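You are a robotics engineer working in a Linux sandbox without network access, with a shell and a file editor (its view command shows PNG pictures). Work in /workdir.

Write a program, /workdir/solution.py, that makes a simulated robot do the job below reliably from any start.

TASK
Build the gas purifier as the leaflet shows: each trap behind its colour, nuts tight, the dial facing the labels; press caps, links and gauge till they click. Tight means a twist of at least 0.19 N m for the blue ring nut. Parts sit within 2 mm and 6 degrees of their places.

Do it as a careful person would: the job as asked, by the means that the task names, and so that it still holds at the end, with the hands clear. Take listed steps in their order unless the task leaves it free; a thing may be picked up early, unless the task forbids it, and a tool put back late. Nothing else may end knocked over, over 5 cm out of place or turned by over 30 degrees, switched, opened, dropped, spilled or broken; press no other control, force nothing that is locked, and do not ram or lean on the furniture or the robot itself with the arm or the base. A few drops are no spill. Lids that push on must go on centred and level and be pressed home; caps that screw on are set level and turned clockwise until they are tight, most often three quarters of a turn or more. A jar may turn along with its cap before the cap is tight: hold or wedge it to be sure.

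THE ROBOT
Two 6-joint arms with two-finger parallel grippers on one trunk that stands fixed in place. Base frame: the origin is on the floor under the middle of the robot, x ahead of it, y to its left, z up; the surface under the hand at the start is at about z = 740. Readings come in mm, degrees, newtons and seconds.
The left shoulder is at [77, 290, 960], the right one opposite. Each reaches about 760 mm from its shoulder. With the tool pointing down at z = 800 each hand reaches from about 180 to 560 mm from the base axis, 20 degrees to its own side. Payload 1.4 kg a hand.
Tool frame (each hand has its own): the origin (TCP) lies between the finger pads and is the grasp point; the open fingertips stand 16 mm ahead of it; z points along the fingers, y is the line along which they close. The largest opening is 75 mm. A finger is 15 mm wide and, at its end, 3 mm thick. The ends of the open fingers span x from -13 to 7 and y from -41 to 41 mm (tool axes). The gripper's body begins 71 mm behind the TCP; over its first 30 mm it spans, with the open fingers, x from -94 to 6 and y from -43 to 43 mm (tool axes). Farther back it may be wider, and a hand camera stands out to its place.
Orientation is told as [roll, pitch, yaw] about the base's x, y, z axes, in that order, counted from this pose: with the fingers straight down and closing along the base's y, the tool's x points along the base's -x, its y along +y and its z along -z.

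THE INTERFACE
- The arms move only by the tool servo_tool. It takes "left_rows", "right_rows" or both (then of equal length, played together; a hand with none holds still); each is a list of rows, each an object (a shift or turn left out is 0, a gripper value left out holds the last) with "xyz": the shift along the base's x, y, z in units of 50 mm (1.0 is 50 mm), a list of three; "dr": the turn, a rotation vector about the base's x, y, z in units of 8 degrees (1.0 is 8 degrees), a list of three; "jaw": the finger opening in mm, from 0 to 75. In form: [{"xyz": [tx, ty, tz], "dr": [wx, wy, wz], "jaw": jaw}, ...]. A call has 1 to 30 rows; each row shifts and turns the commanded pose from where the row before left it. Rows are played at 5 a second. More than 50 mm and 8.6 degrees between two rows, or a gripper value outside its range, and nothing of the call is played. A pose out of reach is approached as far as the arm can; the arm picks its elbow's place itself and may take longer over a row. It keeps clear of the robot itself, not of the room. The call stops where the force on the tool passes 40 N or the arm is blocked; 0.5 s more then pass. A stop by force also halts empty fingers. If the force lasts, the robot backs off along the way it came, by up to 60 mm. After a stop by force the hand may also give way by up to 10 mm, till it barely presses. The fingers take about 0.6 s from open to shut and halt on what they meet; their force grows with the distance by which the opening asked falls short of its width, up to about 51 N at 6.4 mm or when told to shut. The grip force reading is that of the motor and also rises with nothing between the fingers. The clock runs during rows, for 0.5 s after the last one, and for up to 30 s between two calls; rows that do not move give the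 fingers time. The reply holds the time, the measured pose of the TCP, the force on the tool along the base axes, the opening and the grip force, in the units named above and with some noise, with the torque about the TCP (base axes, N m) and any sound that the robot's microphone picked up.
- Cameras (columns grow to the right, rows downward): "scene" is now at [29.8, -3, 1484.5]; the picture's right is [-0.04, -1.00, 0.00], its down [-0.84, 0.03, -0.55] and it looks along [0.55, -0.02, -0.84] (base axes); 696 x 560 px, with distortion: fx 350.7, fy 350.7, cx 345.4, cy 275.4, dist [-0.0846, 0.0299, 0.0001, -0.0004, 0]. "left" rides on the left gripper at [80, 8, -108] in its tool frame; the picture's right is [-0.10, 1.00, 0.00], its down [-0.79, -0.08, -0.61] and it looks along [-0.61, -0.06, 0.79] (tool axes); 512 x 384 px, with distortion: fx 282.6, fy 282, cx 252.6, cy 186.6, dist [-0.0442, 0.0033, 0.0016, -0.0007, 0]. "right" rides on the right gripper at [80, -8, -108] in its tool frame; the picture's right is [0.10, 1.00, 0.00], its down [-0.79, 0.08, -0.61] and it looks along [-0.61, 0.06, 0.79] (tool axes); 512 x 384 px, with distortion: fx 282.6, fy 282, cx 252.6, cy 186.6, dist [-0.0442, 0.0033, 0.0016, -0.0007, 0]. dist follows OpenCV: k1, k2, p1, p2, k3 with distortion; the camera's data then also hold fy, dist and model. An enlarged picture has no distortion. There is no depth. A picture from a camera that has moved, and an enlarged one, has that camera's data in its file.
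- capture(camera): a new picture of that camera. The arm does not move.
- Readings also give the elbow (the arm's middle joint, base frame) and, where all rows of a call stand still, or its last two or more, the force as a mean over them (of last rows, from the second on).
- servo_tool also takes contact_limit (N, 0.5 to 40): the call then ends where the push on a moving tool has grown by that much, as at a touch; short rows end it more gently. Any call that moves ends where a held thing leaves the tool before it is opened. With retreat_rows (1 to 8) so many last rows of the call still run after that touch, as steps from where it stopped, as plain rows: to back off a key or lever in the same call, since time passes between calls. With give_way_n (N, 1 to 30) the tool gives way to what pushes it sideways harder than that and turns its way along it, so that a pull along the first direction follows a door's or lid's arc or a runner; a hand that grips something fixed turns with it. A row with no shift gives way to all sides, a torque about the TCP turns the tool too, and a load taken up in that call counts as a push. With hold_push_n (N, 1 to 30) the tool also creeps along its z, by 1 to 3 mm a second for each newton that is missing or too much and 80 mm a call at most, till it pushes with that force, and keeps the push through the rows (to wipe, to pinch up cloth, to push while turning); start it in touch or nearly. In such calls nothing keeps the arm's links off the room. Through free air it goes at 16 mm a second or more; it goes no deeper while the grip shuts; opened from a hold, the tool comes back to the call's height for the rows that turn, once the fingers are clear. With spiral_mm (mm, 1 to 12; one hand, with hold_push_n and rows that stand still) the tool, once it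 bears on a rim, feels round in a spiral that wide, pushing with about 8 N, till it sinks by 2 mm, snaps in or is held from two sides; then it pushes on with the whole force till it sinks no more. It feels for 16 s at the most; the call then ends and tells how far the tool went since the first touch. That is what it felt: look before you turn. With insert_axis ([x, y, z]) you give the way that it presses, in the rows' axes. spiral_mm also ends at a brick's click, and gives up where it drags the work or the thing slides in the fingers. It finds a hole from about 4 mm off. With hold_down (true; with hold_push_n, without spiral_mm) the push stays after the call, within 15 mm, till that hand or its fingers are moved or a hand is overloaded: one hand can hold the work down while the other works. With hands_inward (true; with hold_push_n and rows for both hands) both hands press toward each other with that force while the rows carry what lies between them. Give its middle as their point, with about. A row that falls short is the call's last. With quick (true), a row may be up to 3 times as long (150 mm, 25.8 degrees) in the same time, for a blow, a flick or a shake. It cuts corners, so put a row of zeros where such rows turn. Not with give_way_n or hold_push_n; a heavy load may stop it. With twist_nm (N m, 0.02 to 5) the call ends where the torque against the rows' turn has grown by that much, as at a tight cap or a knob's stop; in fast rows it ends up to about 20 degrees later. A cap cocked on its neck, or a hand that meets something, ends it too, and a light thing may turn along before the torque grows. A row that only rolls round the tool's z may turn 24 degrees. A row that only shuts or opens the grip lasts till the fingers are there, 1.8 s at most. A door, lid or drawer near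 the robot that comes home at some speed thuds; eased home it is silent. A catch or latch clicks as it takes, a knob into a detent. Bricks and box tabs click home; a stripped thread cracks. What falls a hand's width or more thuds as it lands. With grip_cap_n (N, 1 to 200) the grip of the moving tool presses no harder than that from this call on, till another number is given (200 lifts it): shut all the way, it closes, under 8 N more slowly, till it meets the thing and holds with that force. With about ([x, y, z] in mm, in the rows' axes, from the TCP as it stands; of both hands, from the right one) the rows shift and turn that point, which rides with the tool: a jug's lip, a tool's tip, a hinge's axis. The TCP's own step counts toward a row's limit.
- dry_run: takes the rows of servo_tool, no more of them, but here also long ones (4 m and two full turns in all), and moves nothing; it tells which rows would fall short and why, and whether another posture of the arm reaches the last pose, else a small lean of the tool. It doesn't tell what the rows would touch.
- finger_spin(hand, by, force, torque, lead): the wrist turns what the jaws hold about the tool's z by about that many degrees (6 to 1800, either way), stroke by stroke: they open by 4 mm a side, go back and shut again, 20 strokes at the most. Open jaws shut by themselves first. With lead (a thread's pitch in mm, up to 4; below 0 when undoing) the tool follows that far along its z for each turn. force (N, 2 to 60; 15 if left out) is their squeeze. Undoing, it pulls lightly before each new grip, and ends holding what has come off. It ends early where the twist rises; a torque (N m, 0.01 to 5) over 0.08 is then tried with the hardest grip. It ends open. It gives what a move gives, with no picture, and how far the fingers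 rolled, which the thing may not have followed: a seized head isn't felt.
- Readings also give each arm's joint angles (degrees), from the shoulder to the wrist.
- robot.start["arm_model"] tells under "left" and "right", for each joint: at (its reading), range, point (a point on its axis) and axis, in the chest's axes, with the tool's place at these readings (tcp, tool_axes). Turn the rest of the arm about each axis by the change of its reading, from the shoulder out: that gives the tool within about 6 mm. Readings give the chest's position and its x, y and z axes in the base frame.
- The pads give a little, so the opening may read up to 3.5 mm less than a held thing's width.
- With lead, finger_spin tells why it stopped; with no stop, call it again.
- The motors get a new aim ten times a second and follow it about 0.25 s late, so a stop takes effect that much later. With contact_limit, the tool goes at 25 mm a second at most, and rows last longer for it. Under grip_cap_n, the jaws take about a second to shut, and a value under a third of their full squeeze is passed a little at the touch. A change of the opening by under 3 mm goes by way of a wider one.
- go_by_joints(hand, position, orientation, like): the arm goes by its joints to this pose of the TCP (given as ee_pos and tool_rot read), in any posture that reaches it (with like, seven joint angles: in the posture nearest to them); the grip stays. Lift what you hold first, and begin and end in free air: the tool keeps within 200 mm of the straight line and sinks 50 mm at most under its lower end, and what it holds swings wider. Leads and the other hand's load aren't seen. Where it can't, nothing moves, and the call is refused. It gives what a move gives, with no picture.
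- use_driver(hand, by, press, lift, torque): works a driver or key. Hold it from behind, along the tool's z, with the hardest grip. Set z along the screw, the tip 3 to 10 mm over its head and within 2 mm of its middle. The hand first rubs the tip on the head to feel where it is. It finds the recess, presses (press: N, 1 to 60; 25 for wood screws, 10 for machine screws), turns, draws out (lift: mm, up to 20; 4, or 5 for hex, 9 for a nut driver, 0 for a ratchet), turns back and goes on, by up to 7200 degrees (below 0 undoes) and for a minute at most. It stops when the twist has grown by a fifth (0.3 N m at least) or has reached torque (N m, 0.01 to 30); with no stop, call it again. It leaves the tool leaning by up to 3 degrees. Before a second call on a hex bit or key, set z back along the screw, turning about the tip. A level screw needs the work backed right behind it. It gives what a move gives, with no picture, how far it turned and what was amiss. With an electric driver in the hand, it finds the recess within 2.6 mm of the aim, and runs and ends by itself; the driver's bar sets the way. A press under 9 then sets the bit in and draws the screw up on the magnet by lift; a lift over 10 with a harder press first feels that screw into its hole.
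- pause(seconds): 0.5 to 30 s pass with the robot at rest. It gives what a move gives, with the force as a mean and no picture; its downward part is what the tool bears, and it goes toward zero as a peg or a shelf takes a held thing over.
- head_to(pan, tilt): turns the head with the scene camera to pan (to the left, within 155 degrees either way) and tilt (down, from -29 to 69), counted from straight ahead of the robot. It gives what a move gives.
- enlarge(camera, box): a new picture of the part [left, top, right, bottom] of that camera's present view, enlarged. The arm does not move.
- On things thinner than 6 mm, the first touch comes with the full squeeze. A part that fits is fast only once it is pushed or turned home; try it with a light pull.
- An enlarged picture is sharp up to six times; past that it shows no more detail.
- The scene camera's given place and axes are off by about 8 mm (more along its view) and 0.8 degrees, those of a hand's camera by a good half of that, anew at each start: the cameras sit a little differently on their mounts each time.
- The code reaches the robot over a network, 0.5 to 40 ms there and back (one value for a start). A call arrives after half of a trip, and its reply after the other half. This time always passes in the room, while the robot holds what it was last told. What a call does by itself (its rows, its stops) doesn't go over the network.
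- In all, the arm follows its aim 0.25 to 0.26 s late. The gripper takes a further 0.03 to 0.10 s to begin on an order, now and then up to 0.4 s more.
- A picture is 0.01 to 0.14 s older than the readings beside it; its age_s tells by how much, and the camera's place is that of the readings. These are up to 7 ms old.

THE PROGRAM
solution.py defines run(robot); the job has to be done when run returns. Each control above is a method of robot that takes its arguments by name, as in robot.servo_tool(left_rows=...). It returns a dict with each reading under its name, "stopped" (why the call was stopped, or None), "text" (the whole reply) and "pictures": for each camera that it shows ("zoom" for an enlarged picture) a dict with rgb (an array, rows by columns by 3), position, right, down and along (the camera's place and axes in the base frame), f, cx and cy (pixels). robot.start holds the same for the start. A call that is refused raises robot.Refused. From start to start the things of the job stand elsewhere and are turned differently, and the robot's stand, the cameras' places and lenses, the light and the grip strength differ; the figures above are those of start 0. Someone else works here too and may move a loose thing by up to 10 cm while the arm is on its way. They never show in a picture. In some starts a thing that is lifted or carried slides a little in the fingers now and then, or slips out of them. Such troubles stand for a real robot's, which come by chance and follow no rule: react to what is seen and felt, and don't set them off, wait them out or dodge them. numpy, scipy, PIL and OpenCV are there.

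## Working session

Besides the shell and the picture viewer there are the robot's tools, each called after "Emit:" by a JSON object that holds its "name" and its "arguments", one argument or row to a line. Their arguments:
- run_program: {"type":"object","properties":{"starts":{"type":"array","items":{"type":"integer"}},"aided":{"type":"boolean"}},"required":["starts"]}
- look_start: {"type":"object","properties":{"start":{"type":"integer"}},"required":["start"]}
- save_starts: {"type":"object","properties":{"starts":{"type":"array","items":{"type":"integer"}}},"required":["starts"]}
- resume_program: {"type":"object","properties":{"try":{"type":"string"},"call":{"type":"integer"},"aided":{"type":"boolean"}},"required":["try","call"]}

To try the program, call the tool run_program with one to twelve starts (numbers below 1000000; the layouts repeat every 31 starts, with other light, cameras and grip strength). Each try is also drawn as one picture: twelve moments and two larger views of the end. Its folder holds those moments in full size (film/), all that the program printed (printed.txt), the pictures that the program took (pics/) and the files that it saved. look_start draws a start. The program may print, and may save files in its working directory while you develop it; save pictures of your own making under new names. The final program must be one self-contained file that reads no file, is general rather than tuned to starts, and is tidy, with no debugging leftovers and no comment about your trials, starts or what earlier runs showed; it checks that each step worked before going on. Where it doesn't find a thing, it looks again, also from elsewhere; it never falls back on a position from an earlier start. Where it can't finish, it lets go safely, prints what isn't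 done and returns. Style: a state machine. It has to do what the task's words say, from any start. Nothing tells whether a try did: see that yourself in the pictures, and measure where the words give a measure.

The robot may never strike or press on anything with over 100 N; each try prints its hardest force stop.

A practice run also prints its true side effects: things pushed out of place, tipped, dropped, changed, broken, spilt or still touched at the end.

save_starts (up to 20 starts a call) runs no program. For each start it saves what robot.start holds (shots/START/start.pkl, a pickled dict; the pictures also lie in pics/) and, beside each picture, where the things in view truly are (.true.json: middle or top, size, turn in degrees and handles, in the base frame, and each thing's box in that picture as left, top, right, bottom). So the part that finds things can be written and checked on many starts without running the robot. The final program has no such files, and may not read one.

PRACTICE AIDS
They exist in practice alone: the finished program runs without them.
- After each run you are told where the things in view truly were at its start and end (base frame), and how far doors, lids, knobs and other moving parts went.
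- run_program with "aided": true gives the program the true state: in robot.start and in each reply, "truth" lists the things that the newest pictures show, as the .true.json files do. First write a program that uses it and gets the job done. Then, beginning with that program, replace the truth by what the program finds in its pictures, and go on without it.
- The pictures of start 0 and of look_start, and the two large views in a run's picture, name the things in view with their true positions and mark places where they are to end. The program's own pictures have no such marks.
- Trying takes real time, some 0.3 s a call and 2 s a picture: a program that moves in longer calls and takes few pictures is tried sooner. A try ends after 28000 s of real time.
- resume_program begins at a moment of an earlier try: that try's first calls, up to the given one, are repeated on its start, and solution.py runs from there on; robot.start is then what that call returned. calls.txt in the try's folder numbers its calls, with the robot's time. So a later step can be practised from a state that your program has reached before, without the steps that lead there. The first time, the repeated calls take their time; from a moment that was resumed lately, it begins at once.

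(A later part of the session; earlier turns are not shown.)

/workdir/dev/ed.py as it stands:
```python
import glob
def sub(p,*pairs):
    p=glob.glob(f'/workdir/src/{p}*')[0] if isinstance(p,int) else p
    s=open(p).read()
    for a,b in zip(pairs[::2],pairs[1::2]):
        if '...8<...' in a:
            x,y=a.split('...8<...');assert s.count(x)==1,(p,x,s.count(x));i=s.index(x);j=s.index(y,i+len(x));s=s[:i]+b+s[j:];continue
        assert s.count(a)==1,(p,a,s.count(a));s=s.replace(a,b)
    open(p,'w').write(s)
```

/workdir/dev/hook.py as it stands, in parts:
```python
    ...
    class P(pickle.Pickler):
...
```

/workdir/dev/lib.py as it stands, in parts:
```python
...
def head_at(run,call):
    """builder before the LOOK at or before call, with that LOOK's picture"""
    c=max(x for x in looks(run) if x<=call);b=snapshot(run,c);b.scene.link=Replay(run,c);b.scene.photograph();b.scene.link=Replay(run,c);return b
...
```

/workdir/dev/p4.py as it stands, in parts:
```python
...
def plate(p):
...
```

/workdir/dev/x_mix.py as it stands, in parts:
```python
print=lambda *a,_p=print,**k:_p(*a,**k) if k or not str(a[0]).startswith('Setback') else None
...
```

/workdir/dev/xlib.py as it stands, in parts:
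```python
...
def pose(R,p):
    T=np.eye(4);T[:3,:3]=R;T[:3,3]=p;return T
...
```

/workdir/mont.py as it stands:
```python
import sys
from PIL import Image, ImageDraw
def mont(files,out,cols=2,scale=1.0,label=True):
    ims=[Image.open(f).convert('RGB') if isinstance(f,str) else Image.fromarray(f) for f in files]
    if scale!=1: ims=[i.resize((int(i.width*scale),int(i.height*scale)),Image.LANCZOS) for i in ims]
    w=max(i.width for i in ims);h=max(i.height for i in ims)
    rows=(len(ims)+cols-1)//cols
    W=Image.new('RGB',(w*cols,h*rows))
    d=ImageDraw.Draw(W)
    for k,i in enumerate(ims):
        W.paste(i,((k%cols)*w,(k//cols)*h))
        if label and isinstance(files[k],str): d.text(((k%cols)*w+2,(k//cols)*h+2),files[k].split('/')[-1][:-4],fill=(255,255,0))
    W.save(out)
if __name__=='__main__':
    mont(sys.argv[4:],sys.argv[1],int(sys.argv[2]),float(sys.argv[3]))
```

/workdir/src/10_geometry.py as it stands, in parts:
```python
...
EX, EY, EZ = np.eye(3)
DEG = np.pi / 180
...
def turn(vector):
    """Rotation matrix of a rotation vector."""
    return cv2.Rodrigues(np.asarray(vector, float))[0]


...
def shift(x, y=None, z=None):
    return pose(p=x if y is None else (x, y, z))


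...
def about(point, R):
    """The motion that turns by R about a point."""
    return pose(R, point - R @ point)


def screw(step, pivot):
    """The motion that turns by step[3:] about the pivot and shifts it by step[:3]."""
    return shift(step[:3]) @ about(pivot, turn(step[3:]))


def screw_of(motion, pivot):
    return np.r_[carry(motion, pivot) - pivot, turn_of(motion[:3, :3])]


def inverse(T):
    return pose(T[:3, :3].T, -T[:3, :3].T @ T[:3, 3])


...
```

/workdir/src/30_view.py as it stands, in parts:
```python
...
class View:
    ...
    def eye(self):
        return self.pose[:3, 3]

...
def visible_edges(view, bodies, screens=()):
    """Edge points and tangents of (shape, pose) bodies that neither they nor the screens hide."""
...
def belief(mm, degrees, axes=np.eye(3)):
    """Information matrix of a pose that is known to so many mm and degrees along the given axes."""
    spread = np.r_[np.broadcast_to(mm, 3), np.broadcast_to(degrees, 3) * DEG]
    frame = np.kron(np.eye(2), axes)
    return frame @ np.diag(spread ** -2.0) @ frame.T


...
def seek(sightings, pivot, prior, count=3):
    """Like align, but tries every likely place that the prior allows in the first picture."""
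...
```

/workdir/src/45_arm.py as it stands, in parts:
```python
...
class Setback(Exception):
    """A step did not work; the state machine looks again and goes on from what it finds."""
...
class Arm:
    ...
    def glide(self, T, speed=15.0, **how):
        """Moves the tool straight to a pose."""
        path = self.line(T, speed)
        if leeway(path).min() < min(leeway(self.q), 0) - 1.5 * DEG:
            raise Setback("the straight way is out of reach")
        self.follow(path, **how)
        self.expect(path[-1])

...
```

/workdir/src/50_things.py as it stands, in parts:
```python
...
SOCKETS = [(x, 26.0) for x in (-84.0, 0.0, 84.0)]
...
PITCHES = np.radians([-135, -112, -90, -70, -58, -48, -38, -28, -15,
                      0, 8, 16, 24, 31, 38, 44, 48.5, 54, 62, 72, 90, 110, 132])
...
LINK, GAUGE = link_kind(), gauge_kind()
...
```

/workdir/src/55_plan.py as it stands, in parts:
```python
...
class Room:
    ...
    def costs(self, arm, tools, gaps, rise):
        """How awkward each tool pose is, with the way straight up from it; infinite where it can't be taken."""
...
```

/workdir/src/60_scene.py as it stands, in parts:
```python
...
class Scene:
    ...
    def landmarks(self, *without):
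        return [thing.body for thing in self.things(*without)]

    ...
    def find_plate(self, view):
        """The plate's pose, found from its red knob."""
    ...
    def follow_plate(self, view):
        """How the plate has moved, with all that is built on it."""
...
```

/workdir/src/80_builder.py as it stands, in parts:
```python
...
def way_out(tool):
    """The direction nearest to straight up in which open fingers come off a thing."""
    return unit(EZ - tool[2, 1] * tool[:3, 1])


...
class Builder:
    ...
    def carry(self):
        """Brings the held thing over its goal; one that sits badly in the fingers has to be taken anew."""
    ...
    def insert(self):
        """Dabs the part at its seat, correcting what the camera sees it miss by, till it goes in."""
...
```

```bash
cd /workdir && grep -n "def follow_plate" -A26 src/60_scene.py; grep -n "def find_plate" -A30 src/60_scene.py; python3 - <<'E'
import sys;sys.path.insert(0,'dev')
from lib import *
print(len(PITCHES),(PITCHES/DEG).round())
for g in (31,170,163,154,155,151,152,153,114,164):
    T=GAUGE.grasps[g];print(g,T[:3,3].round(1),'z',T[:3,2].round(2),'y',T[:3,1].round(2),GAUGE.widths[g],GAUGE.costs[g])
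E
```

```text
306:    def follow_plate(self, view):
307-        """How the plate has moved, with all that is built on it."""
308-        built, pivot = self.landmarks(*self.loose, *self.boards), self.plate.middle
309-        for mm, angles, least in (5, [0], 0.54), (40, range(-60, 61, 3), 0.33):
310-            fits = []
311-            for turning in [about(pivot, turn(angle * DEG * EZ)) for angle in angles]:
312-                edges = visible_edges(view, [(shape, turning @ T) for shape, T in built])
313-                fit = seek([(view, *edges)], pivot, belief((mm, mm, 0.001), (0.001, 0.001, 1.5)), 2)
314-                fits.append((fit.score, fit.motion @ turning))
315-            self.plate.merit, motion = max(fits, key=lambda fit: fit[0])
316-            if self.plate.merit > least:
317-                return motion
318-        return self.find_plate(view) @ inverse(self.plate.pose)
319-
320-    def find_boards(self, view):
321-        light = view.colours["light"].astype(np.uint8)
322-        cover(light, view, self.plate.corners, 0)
323-        found = [self.recognise([view], kind, self.spots(view, light, 60, 5), 4) for kind in BOARDS]
324-        pairs = [[a, b] for a in found[0] for b in found[1] if norm(a.middle - b.middle) > 225]
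325-        self.boards = max(pairs, key=lambda pair: pair[0].merit + pair[1].merit, default=[])
326-
327-    def level(self, view):
328-        """Corrects the head camera's height and tilt, so that the plate and the boards lie flat on the table."""
329-        information, pull = belief((0.01, 0.01, 12), (1, 1, 0.001)), np.zeros(6)
330-        for thing in self.things():
331-            fit = align([(view, *visible_edges(view, [thing.body]))], thing.middle, belief(20, 2), widths=(4, 2, 1, 1))
332-            weight = np.linalg.inv(np.linalg.inv(fit.information)[2:5, 2:5] + np.diag([0.7, 0.1 * DEG, 0.1 * DEG]) ** 2)
297:    def find_plate(self, view):
298-        """The plate's pose, found from its red knob."""
299-        bare = copy(self)
300-        bare.plate, bare.boards, bare.fitted = None, [], []
301-        for plate in best_of(bare.recognise([view], PLATE, self.spots(view, view.colours["red"], 6, 8), 2)):
302-            if plate.merit > 0.22:
303-                return plate.pose
304-        raise Setback("the plate is not in view")
305-
306-    def follow_plate(self, view):
307-        """How the plate has moved, with all that is built on it."""
308-        built, pivot = self.landmarks(*self.loose, *self.boards), self.plate.middle
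309-        for mm, angles, least in (5, [0], 0.54), (40, range(-60, 61, 3), 0.33):
310-            fits = []
311-            for turning in [about(pivot, turn(angle * DEG * EZ)) for angle in angles]:
312-                edges = visible_edges(view, [(shape, turning @ T) for shape, T in built])
313-                fit = seek([(view, *edges)], pivot, belief((mm, mm, 0.001), (0.001, 0.001, 1.5)), 2)
314-                fits.append((fit.score, fit.motion @ turning))
315-            self.plate.merit, motion = max(fits, key=lambda fit: fit[0])
316-            if self.plate.merit > least:
317-                return motion
318-        return self.find_plate(view) @ inverse(self.plate.pose)
319-
320-    def find_boards(self, view):
321-        light = view.colours["light"].astype(np.uint8)
322-        cover(light, view, self.plate.corners, 0)
323-        found = [self.recognise([view], kind, self.spots(view, light, 60, 5), 4) for kind in BOARDS]
324-        pairs = [[a, b] for a in found[0] for b in found[1] if norm(a.middle - b.middle) > 225]
325-        self.boards = max(pairs, key=lambda pair: pair[0].merit + pair[1].merit, default=[])
326-
327-    def level(self, view):
23 [-135. -112.  -90.  -70.  -58.  -48.  -38.  -28.  -15.    0.    8.   16.   24.   31.   38.   44.   48.   54.   62.   72.   90.  110.  132.]
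31 [-2.3  0.  56.3] z [ 0.26 -0.   -0.97] y [-0. -1.  0.] 23 0.4
170 [ 0.   0.  50.8] z [ 0.  0. -1.] y [ 1. -0.  0.] 40 0.2
163 [-0.  -9.  41.8] z [ 0.  1. -0.] y [ 1. -0.  0.] 40 0.2
154 [-0.  -6.7 47.8] z [ 0.    0.75 -0.66] y [-1.  0.  0.] 40 0.2
155 [-0.  -7.3 47.1] z [ 0.    0.81 -0.59] y [-1.  0.  0.] 40 0.2
151 [-0.  -4.6 49.5] z [ 0.    0.52 -0.86] y [-1.  0.  0.] 40 0.2
152 [-0.  -5.5 48.9] z [ 0.    0.62 -0.79] y [-1.  0.  0.] 40 0.2
153 [-0.  -6.3 48.3] z [ 0.    0.69 -0.72] y [-1.  0.  0.] 40 0.2
114 [ 1.6 -6.7 36. ] z [-0.17  0.74  0.65] y [-0.97  0.   -0.26] 40 0.8
164 [-0.  -8.5 44.9] z [ 0.    0.94 -0.34] y [ 1. -0.  0.] 40 0.2
```

```bash
cd /workdir && sed -n 1586,1592p runs/046_start207/calls.txt; sed -n 64,72p runs/046_start212/calls.txt; python3 - <<'E'
import cv2,glob,numpy as np
fs=[glob.glob('runs/046_start207/v/207_*')[0],glob.glob('runs/046_start212/v/016_*')[0],glob.glob('runs/046_start212/v/014_*')[0]]
cv2.imwrite('/tmp/a.jpg',np.hstack([cv2.resize(cv2.imread(f),(440,330)) for f in fs]))
import sys;sys.path.insert(0,'dev')
from lib import *
for g in (61,):
    T=GAUGE.grasps[g];print(g,T[:3,3].round(1),'z',T[:3,2].round(2),'y',T[:3,1].round(2),GAUGE.widths[g],GAUGE.costs[g])
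E
for d in runs/04[06]_* runs/039_*; do [ -f $d/log.txt ] && awk -v s=${d##*/} '/^MOVE/{m=($2=="gauge");g=$5;up=$0;sub(/\] p.*/,"",up);sub(/.* /,"",up)} m&&/^   gap/{printf "%s z%s %s; ",g,up,$2} m&&/SETBACK (GRASP|CARRY)/{printf "\n!! %s %s z%s %s\n",s,g,up,substr($0,9,70)}' $d/log.txt; done | fold -w 200
```

```text
1586 1854.3 s enlarge
1587 1856.2 s servo_tool
1588 1858.6 s servo_tool
1589 1859.5 s servo_tool
1590 1861.5 s servo_tool
1591 1862.2 s go_by_joints
1592 1863.6 s servo_tool
64 104.8 s enlarge
65 106.4 s enlarge
66 107.8 s servo_tool
67 109.2 s servo_tool
68 113.7 s servo_tool
69 114.6 s servo_tool
70 115.7 s servo_tool
71 116.5 s go_by_joints
72 117.6 s servo_tool
61 [-3.2 -6.3 47.4] z [ 0.36  0.69 -0.62] y [-0.87  0.   -0.5 ] 40 1.4
g151 z771. 39.10; g150 z793. 38.90; g152 z793. 38.80; g153 z793. 39.00; g104 z793. 38.70; g196 z793. 38.60; g15 z771. 20.10; g150 z771. 38.90; g196 z793. 38.70; g197 z793. 38.70; g151 z793. 38.40; g31
 z793. 20.10; g195 z793. 38.60; g9 z771. 20.30; g10 z771. 20.00; g152 z771. 38.50; g151 z793. 38.70; g150 z793. 39.10; g153 z793. 38.60; g104 z793. 38.40; g196 z793. 38.80; g222 z779. 38.60; g197 z771
. 38.80; g198 z793. 38.70; g154 z793. 38.70; g153 z793. 38.30; g153 z791. 38.90; g199 z791. 38.80; 
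!! 040_start117 g199 z791. CARRY the left arm is held back gap38.9
g152 z771. 38.70; g196 z793. 38.90; g153 z793. 38.70; g10 z771. 20.20; g151 z779. 38.90; g152 z793. 38.60; g153 z793. 38.70; g196 z791. 38.80; g150 z793. 38.80; g153 z793. 38.50; g197 z793. 38.80; g17
 z771. 20.20; g164 z751. 38.70; g154 z751. 38.70; g151 z793. 38.70; g150 z793. 38.80; 
!! 040_start89 g152 z793. GRASP stopped in row 4 (left hand): the held thing left the tool; the 
g176 z771. 38.70; g31 z771. 20.00; g151 z793. 38.60; g150 z793. 38.80; g152 z793. 38.40; g216 z793. 38.80; g217 z793. 39.00; g32 z771. 20.30; g150 z771. 38.80; g104 z793. 38.80; g196 z793. 38.80; g196
 z791. 38.70; g105 z793. 38.50; g151 z793. 38.90; g103 z793. 38.60; g153 z771. 38.70; g158 z751. 38.70; g154 z751. 38.30; g164 z754. 38.90; g155 z751. 39.00; g18 z756. 20.10; 
!! 040_start95 g151 z771. GRASP the fingers missed the gauge gap0.0
g179 z753. 38.60; g35 z779. 20.10; g151 z771. 38.70; g152 z793. 38.50; g153 z793. 38.50; g196 z791. 38.80; g154 z794. 38.80; g153 z793. 38.50; g196 z793. 38.80; g197 z791. 38.70; g150 z793. 38.70; g31
 z771. 20.30; g150 z793. 38.80; g104 z793. 38.50; g151 z793. 38.70; g196 z793. 38.90; g197 z793. 38.40; g153 z771. 38.70; g150 z771. 38.90; g31 z771. 20.00; g10 z779. 20.30; g196 z771. 38.70; g174 z77
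1. 38.50; g31 z771. 20.40; g175 z771. 38.60; g155 z751. 38.40; 
!! 046_start207 g170 z771. GRASP stopped in row 4 (right hand): the held thing left the tool; the
g163 z751. 38.70; g154 z760. 38.50; g31 z780. 20.30; g11 z771. 20.30; g151 z779. 38.60; 
!! 046_start212 g61 z771. GRASP the fingers missed the gauge gap0.0
g114 z751. 38.80; g164 z751. 38.80; g155 z751. 38.80; g17 z771. 20.30; g31 z771. 20.20; g11 z769. 20.20; g37 z755. 20.20; g150 z771. 38.50; g31 z779. 20.30; g176 z771. 38.50; g31 z771. 20.20; g9 z779.
 20.40; g154 z751. 38.60; g155 z751. 38.80; g201 z751. 38.70; g170 z771. 38.70; g151 z771. 38.50; g143 z752. 38.60; g154 z751. 38.50; g9 z770. 20.30; g9 z771. 20.20; g9 z771. 21.60; 
!! 039_start113 g9 z771. CARRY stopped in row 4 (right hand): the held thing left the tool; the
g35 z755. 20.10; g150 z771. 39.10; g10 z771. 20.20; g31 z771. 20.10; g221 z779. 38.30; g155 z751. 38.80; g197 z771. 38.70; g199 z791. 38.60; g61 z771. 38.60; g32 z771. 20.20; g150 z771. 38.60; g153 z7
71. 38.80; g151 z771. 38.90; g152 z791. 38.70; g10 z779. 20.40; g170 z771. 38.90; 
```

View /tmp/a.jpg

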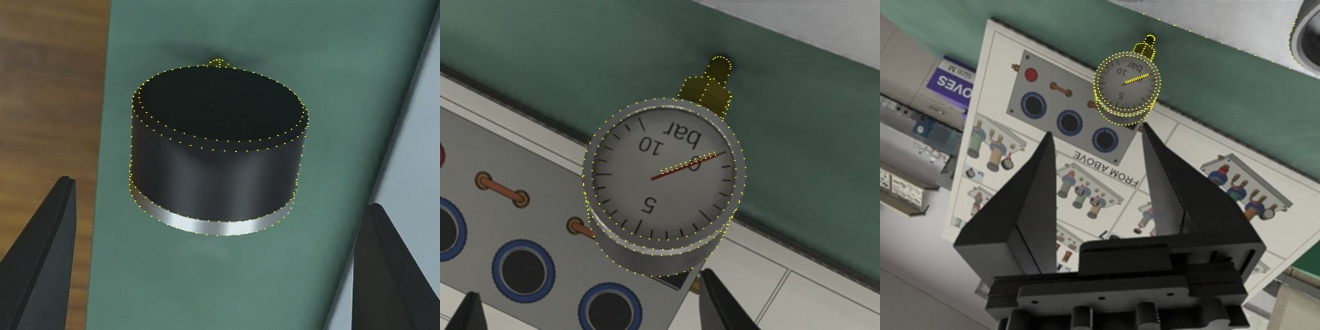

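```bash
cd /workdir && PYTHONPATH=dev python3 - <<'E'
from ed import sub
sub(60,'''        built, pivot = self.landmarks(*self.loose, *self.boards), self.plate.middle
...8<...    def find_boards''','''        built, plate = self.landmarks(*self.loose, *self.boards), self.plate

        def best(guesses, mm):
            fits = []
            for guess in guesses:
                edges = visible_edges(view, [(shape, guess @ T) for shape, T in built])
                prior = belief((mm, mm, 0.001), (0.001, 0.001, 1.5))
                fit = seek([(view, *edges)], carry(guess, plate.middle), prior, 2)
                fits.append((fit.score, fit.motion @ guess))
            return max(fits, key=lambda fit: fit[0])

        plate.merit, motion = best([np.eye(4)], 5)
        if plate.merit < 0.54:
            _, motion = best([about(plate.middle, turn(angle * DEG * EZ)) for angle in range(-60, 61, 3)], 40)
            plate.merit, motion = best([motion @ shift(x * plate.pose[:3, 0]) for x, _ in SOCKETS], 5)
        return motion if plate.merit > 0.33 else self.find_plate(view) @ inverse(plate.pose)

''')
sub(80,'''        arm.glide(shift(12 * way_out(tool)) @ tool, 6)
''','''        with suppress(Setback):
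            arm.glide(shift(12 * way_out(tool)) @ tool, 6)
''','MOST_STROKES = 12, 16,','MOST_STROKES = 18, 16,',
'''        raise Setback("not found: "''','''        self.setbacks += 2
        raise Setback("not found: "''')
E
grep -n "def head_at" -A16 dev/lib.py; grep -n "def snapshot" -A10 dev/lib.py; grep -n "plate 0.40" -B3 runs/046_start212/log.txt; grep -n "^SOCKETS\|SOCKETS.*=" src/50_things.py; grep -n "def photograph" -A25 src/60_scene.py
```

```text
125:def head_at(run,call):
126-    """builder before the LOOK at or before call, with that LOOK's picture"""
127-    c=max(x for x in looks(run) if x<=call);b=snapshot(run,c);b.scene.link=Replay(run,c);b.scene.photograph();b.scene.link=Replay(run,c);return b
128-def call_of(run,n):
129-    for l in open(f'/workdir/runs/{run}/log.txt'):
130-        if l[0].isupper() and len(l.split())>1 and l.split()[1][0]=='c' and l.split()[1][1:].isdigit(): c=int(l.split()[1][1:])
131-        if f'#{n} ' in l or l.rstrip().endswith(f'#{n}'): return c
132-def dview(run,n):
133-    d=pickle.load(open(f'/workdir/runs/{run}/d/{n:03d}.pkl','rb'));R=d['pose'][:3,:3]
134-    v=View(dict(rgb=cv2.imdecode(d['png'],1),f=d['f'],cx=d['centre'][0],cy=d['centre'][1],position=d['pose'][:3,3],right=R[:,0],down=R[:,1],along=R[:,2]))
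135-    v.screens=[(FINGERS[s],d['tool']@shift(0,s*d['gap']/2,0)) for s in FINGERS];return v,d
136-def wide_before(run,n):
137-    """the hand's full picture taken at the same place as d/n"""
138-    v,d=dview(run,n);z=zooms(run);c=min(k for k in z if k>call_of(run,n));w=View(pic(z[c]));w.pose,w.screens=v.pose,v.screens;return w
111:def snapshot(run,call):
112-    ids={**{k:v for k,v in globals().items() if isinstance(v,(type,Kind))},**{f'T{i}':k for i,k in enumerate([*TRAPS,*BOARDS])},'link':O(dict(readings={},sounds=[]))}
113-    class U(pickle.Unpickler):
114-        def persistent_load(s,k): return ids[k]
115-    fs=sorted(int(os.path.basename(f)[:-4]) for f in glob.glob(f'/workdir/runs/{run}/s/*'));n=max(f for f in fs if f<=call)
116-    return U(open(f'/workdir/runs/{run}/s/{n}.pkl','rb')).load()[0]
117-def zooms(run):
118-    cs=[int(l.split()[0]) for l in open(f'/workdir/runs/{run}/calls.txt') if 'enlarge' in l]
119-    fs=sorted(glob.glob(f'/workdir/runs/{run}/pics/*_zoom.png'),key=lambda f:int(os.path.basename(f).split('_')[0]))
120-    return dict(zip(cs,fs))
121-class Replay:
496-   gap 54.70
497-SLIDE c1656 t1913
498-LOOK c1662 t1927
499:   plate 0.40 [  1.9 114.1  -0. ][ -0.  -0. -27.]  #219
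5:SOCKETS = [(x, 26.0) for x in (-84.0, 0.0, 84.0)]
351:    def photograph(self, screens=()):
352-        """Takes a sharp picture of the table, put together from enlarged parts."""
353-        head, scale = self.head, SHARP_FOCUS / self.head.f
354-        area = head.project(block((*self.low, TABLE), (REACH, self.high[1], TABLE + 70))).clip(0, head.size - 1)
355-        first, span = area.min(0), np.ptp(area, axis=0)
356-        counts = np.ceil(span * scale / (0.85 * head.size))
357-        middles = first + span * (np.argwhere(np.ones(counts.astype(int))) + 0.5) / counts
358-        tiles = [self.link.zoom("scene", head.pose, [head.eye + 100 * ray], scale) for ray in head.rays(middles)]
359-        width, height = (span * scale).astype(int) // 2 * 2
360-        right, down, along, position = head.given[:3].T
361-        cx, cy = (head.centre - first) * scale
362-        self.view = view = View(dict(rgb=np.zeros((height, width, 3), np.uint8), f=SHARP_FOCUS, cx=cx, cy=cy,
363-                                     right=right, down=down, along=along, position=position))
364-        for tile in [head] + tiles:
365-            warp = view.lens @ view.given[:3, :3].T @ tile.given[:3, :3] @ np.linalg.inv(tile.lens)
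366-            cv2.warpPerspective(tile.rgb, warp, (width, height), view.rgb, cv2.INTER_CUBIC, cv2.BORDER_TRANSPARENT)
367-        view.pose, view.screens = head.pose, list(screens)
368-        return view
369-
370-    def survey(self):
371-        """Finds the table and all that is big on it."""
372-        self.link.call("head_to", pan=0, tilt=58)
373-        self.head, self.correction = self.link.zoom("scene", np.eye(4), [EZ], 1), np.eye(4)
374-        self.plate, self.boards, self.furniture = None, [], []
375-        self.find_table(self.head)
376-        view = self.photograph()
```

```bash
cd /workdir && cat > /tmp/t.py <<'E'
import sys;sys.path.insert(0,'/workdir/dev')
from lib import *
def one(a):
    run,c,seed=a;b=head_at(run,c);s=b.scene;P=s.plate.pose.copy();r=np.random.default_rng(seed)
    if seed:
        M=screw(np.r_[r.uniform(-75,75,2),0,0,0,r.uniform(-.5,.5)],s.plate.middle)
        for t in [s.plate,*s.fitted]: t.pose=M@t.pose
    m=s.follow_plate(s.view);return f'{a} {len(s.fitted)} {s.plate.merit:.2f} {screw_of(m@s.plate.pose@inverse(P),P[:3,3])[[0,1,5]].round(2)}'
import multiprocessing as mp
with mp.Pool(2) as p:
    for o in p.imap(one,[('046_start212',1662,0)]+[(r,c,c+i) for r in('046_start212','046_start207') for c in(120,600,1550) for i in(1,2)]): print(o)
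E
time timeout 200 python3 /tmp/t.py; awk 'length>120' src/*.py; python3 -m pyflakes src/10*.py 2>&1 | head -2
```

```text
('046_start212', 1662, 0) 15 0.68 [-84.6   26.16  -0.47]
('046_start212', 120, 121) 0 0.80 [-17.87   2.45   0.04]
('046_start212', 120, 122) 0 0.80 [-17.87   2.45   0.04]
('046_start212', 600, 601) 8 0.68 [ 0.    0.01 -0.  ]
('046_start212', 600, 602) 8 0.68 [ 0.    0.01 -0.  ]
('046_start212', 1550, 1551) 14 0.67 [-0.02  0.01  0.  ]
('046_start212', 1550, 1552) 14 0.67 [-0.02  0.01  0.  ]
('046_start207', 120, 121) 0 0.79 [-0.  0.  0.]
('046_start207', 120, 122) 0 0.79 [-0.  0.  0.]
('046_start207', 600, 601) 9 0.60 [ 0.01  0.04 -0.  ]
('046_start207', 600, 602) 9 0.60 [ 0.01  0.04 -0.  ]
('046_start207', 1550, 1551) 16 0.64 [-0.01  0.01 -0.  ]
('046_start207', 1550, 1552) 16 0.64 [-0.    0.01 -0.  ]
python3.13: No module named pyflakes
real	0m24.329s
user	0m46.383s
sys	0m0.486s
```

```bash
cd /workdir && ./mk final && cp solution.py /workdir/dev/final_047.py && cp -r src /tmp/src_bak_0915 && grep -n "open(\|pickle\|truth" solution.py | grep -v "arm.open\|def open" ; tail -5 solution.py
```

```text
def run(robot):
    cv2.setNumThreads(1)
    Builder(robot).run()
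```

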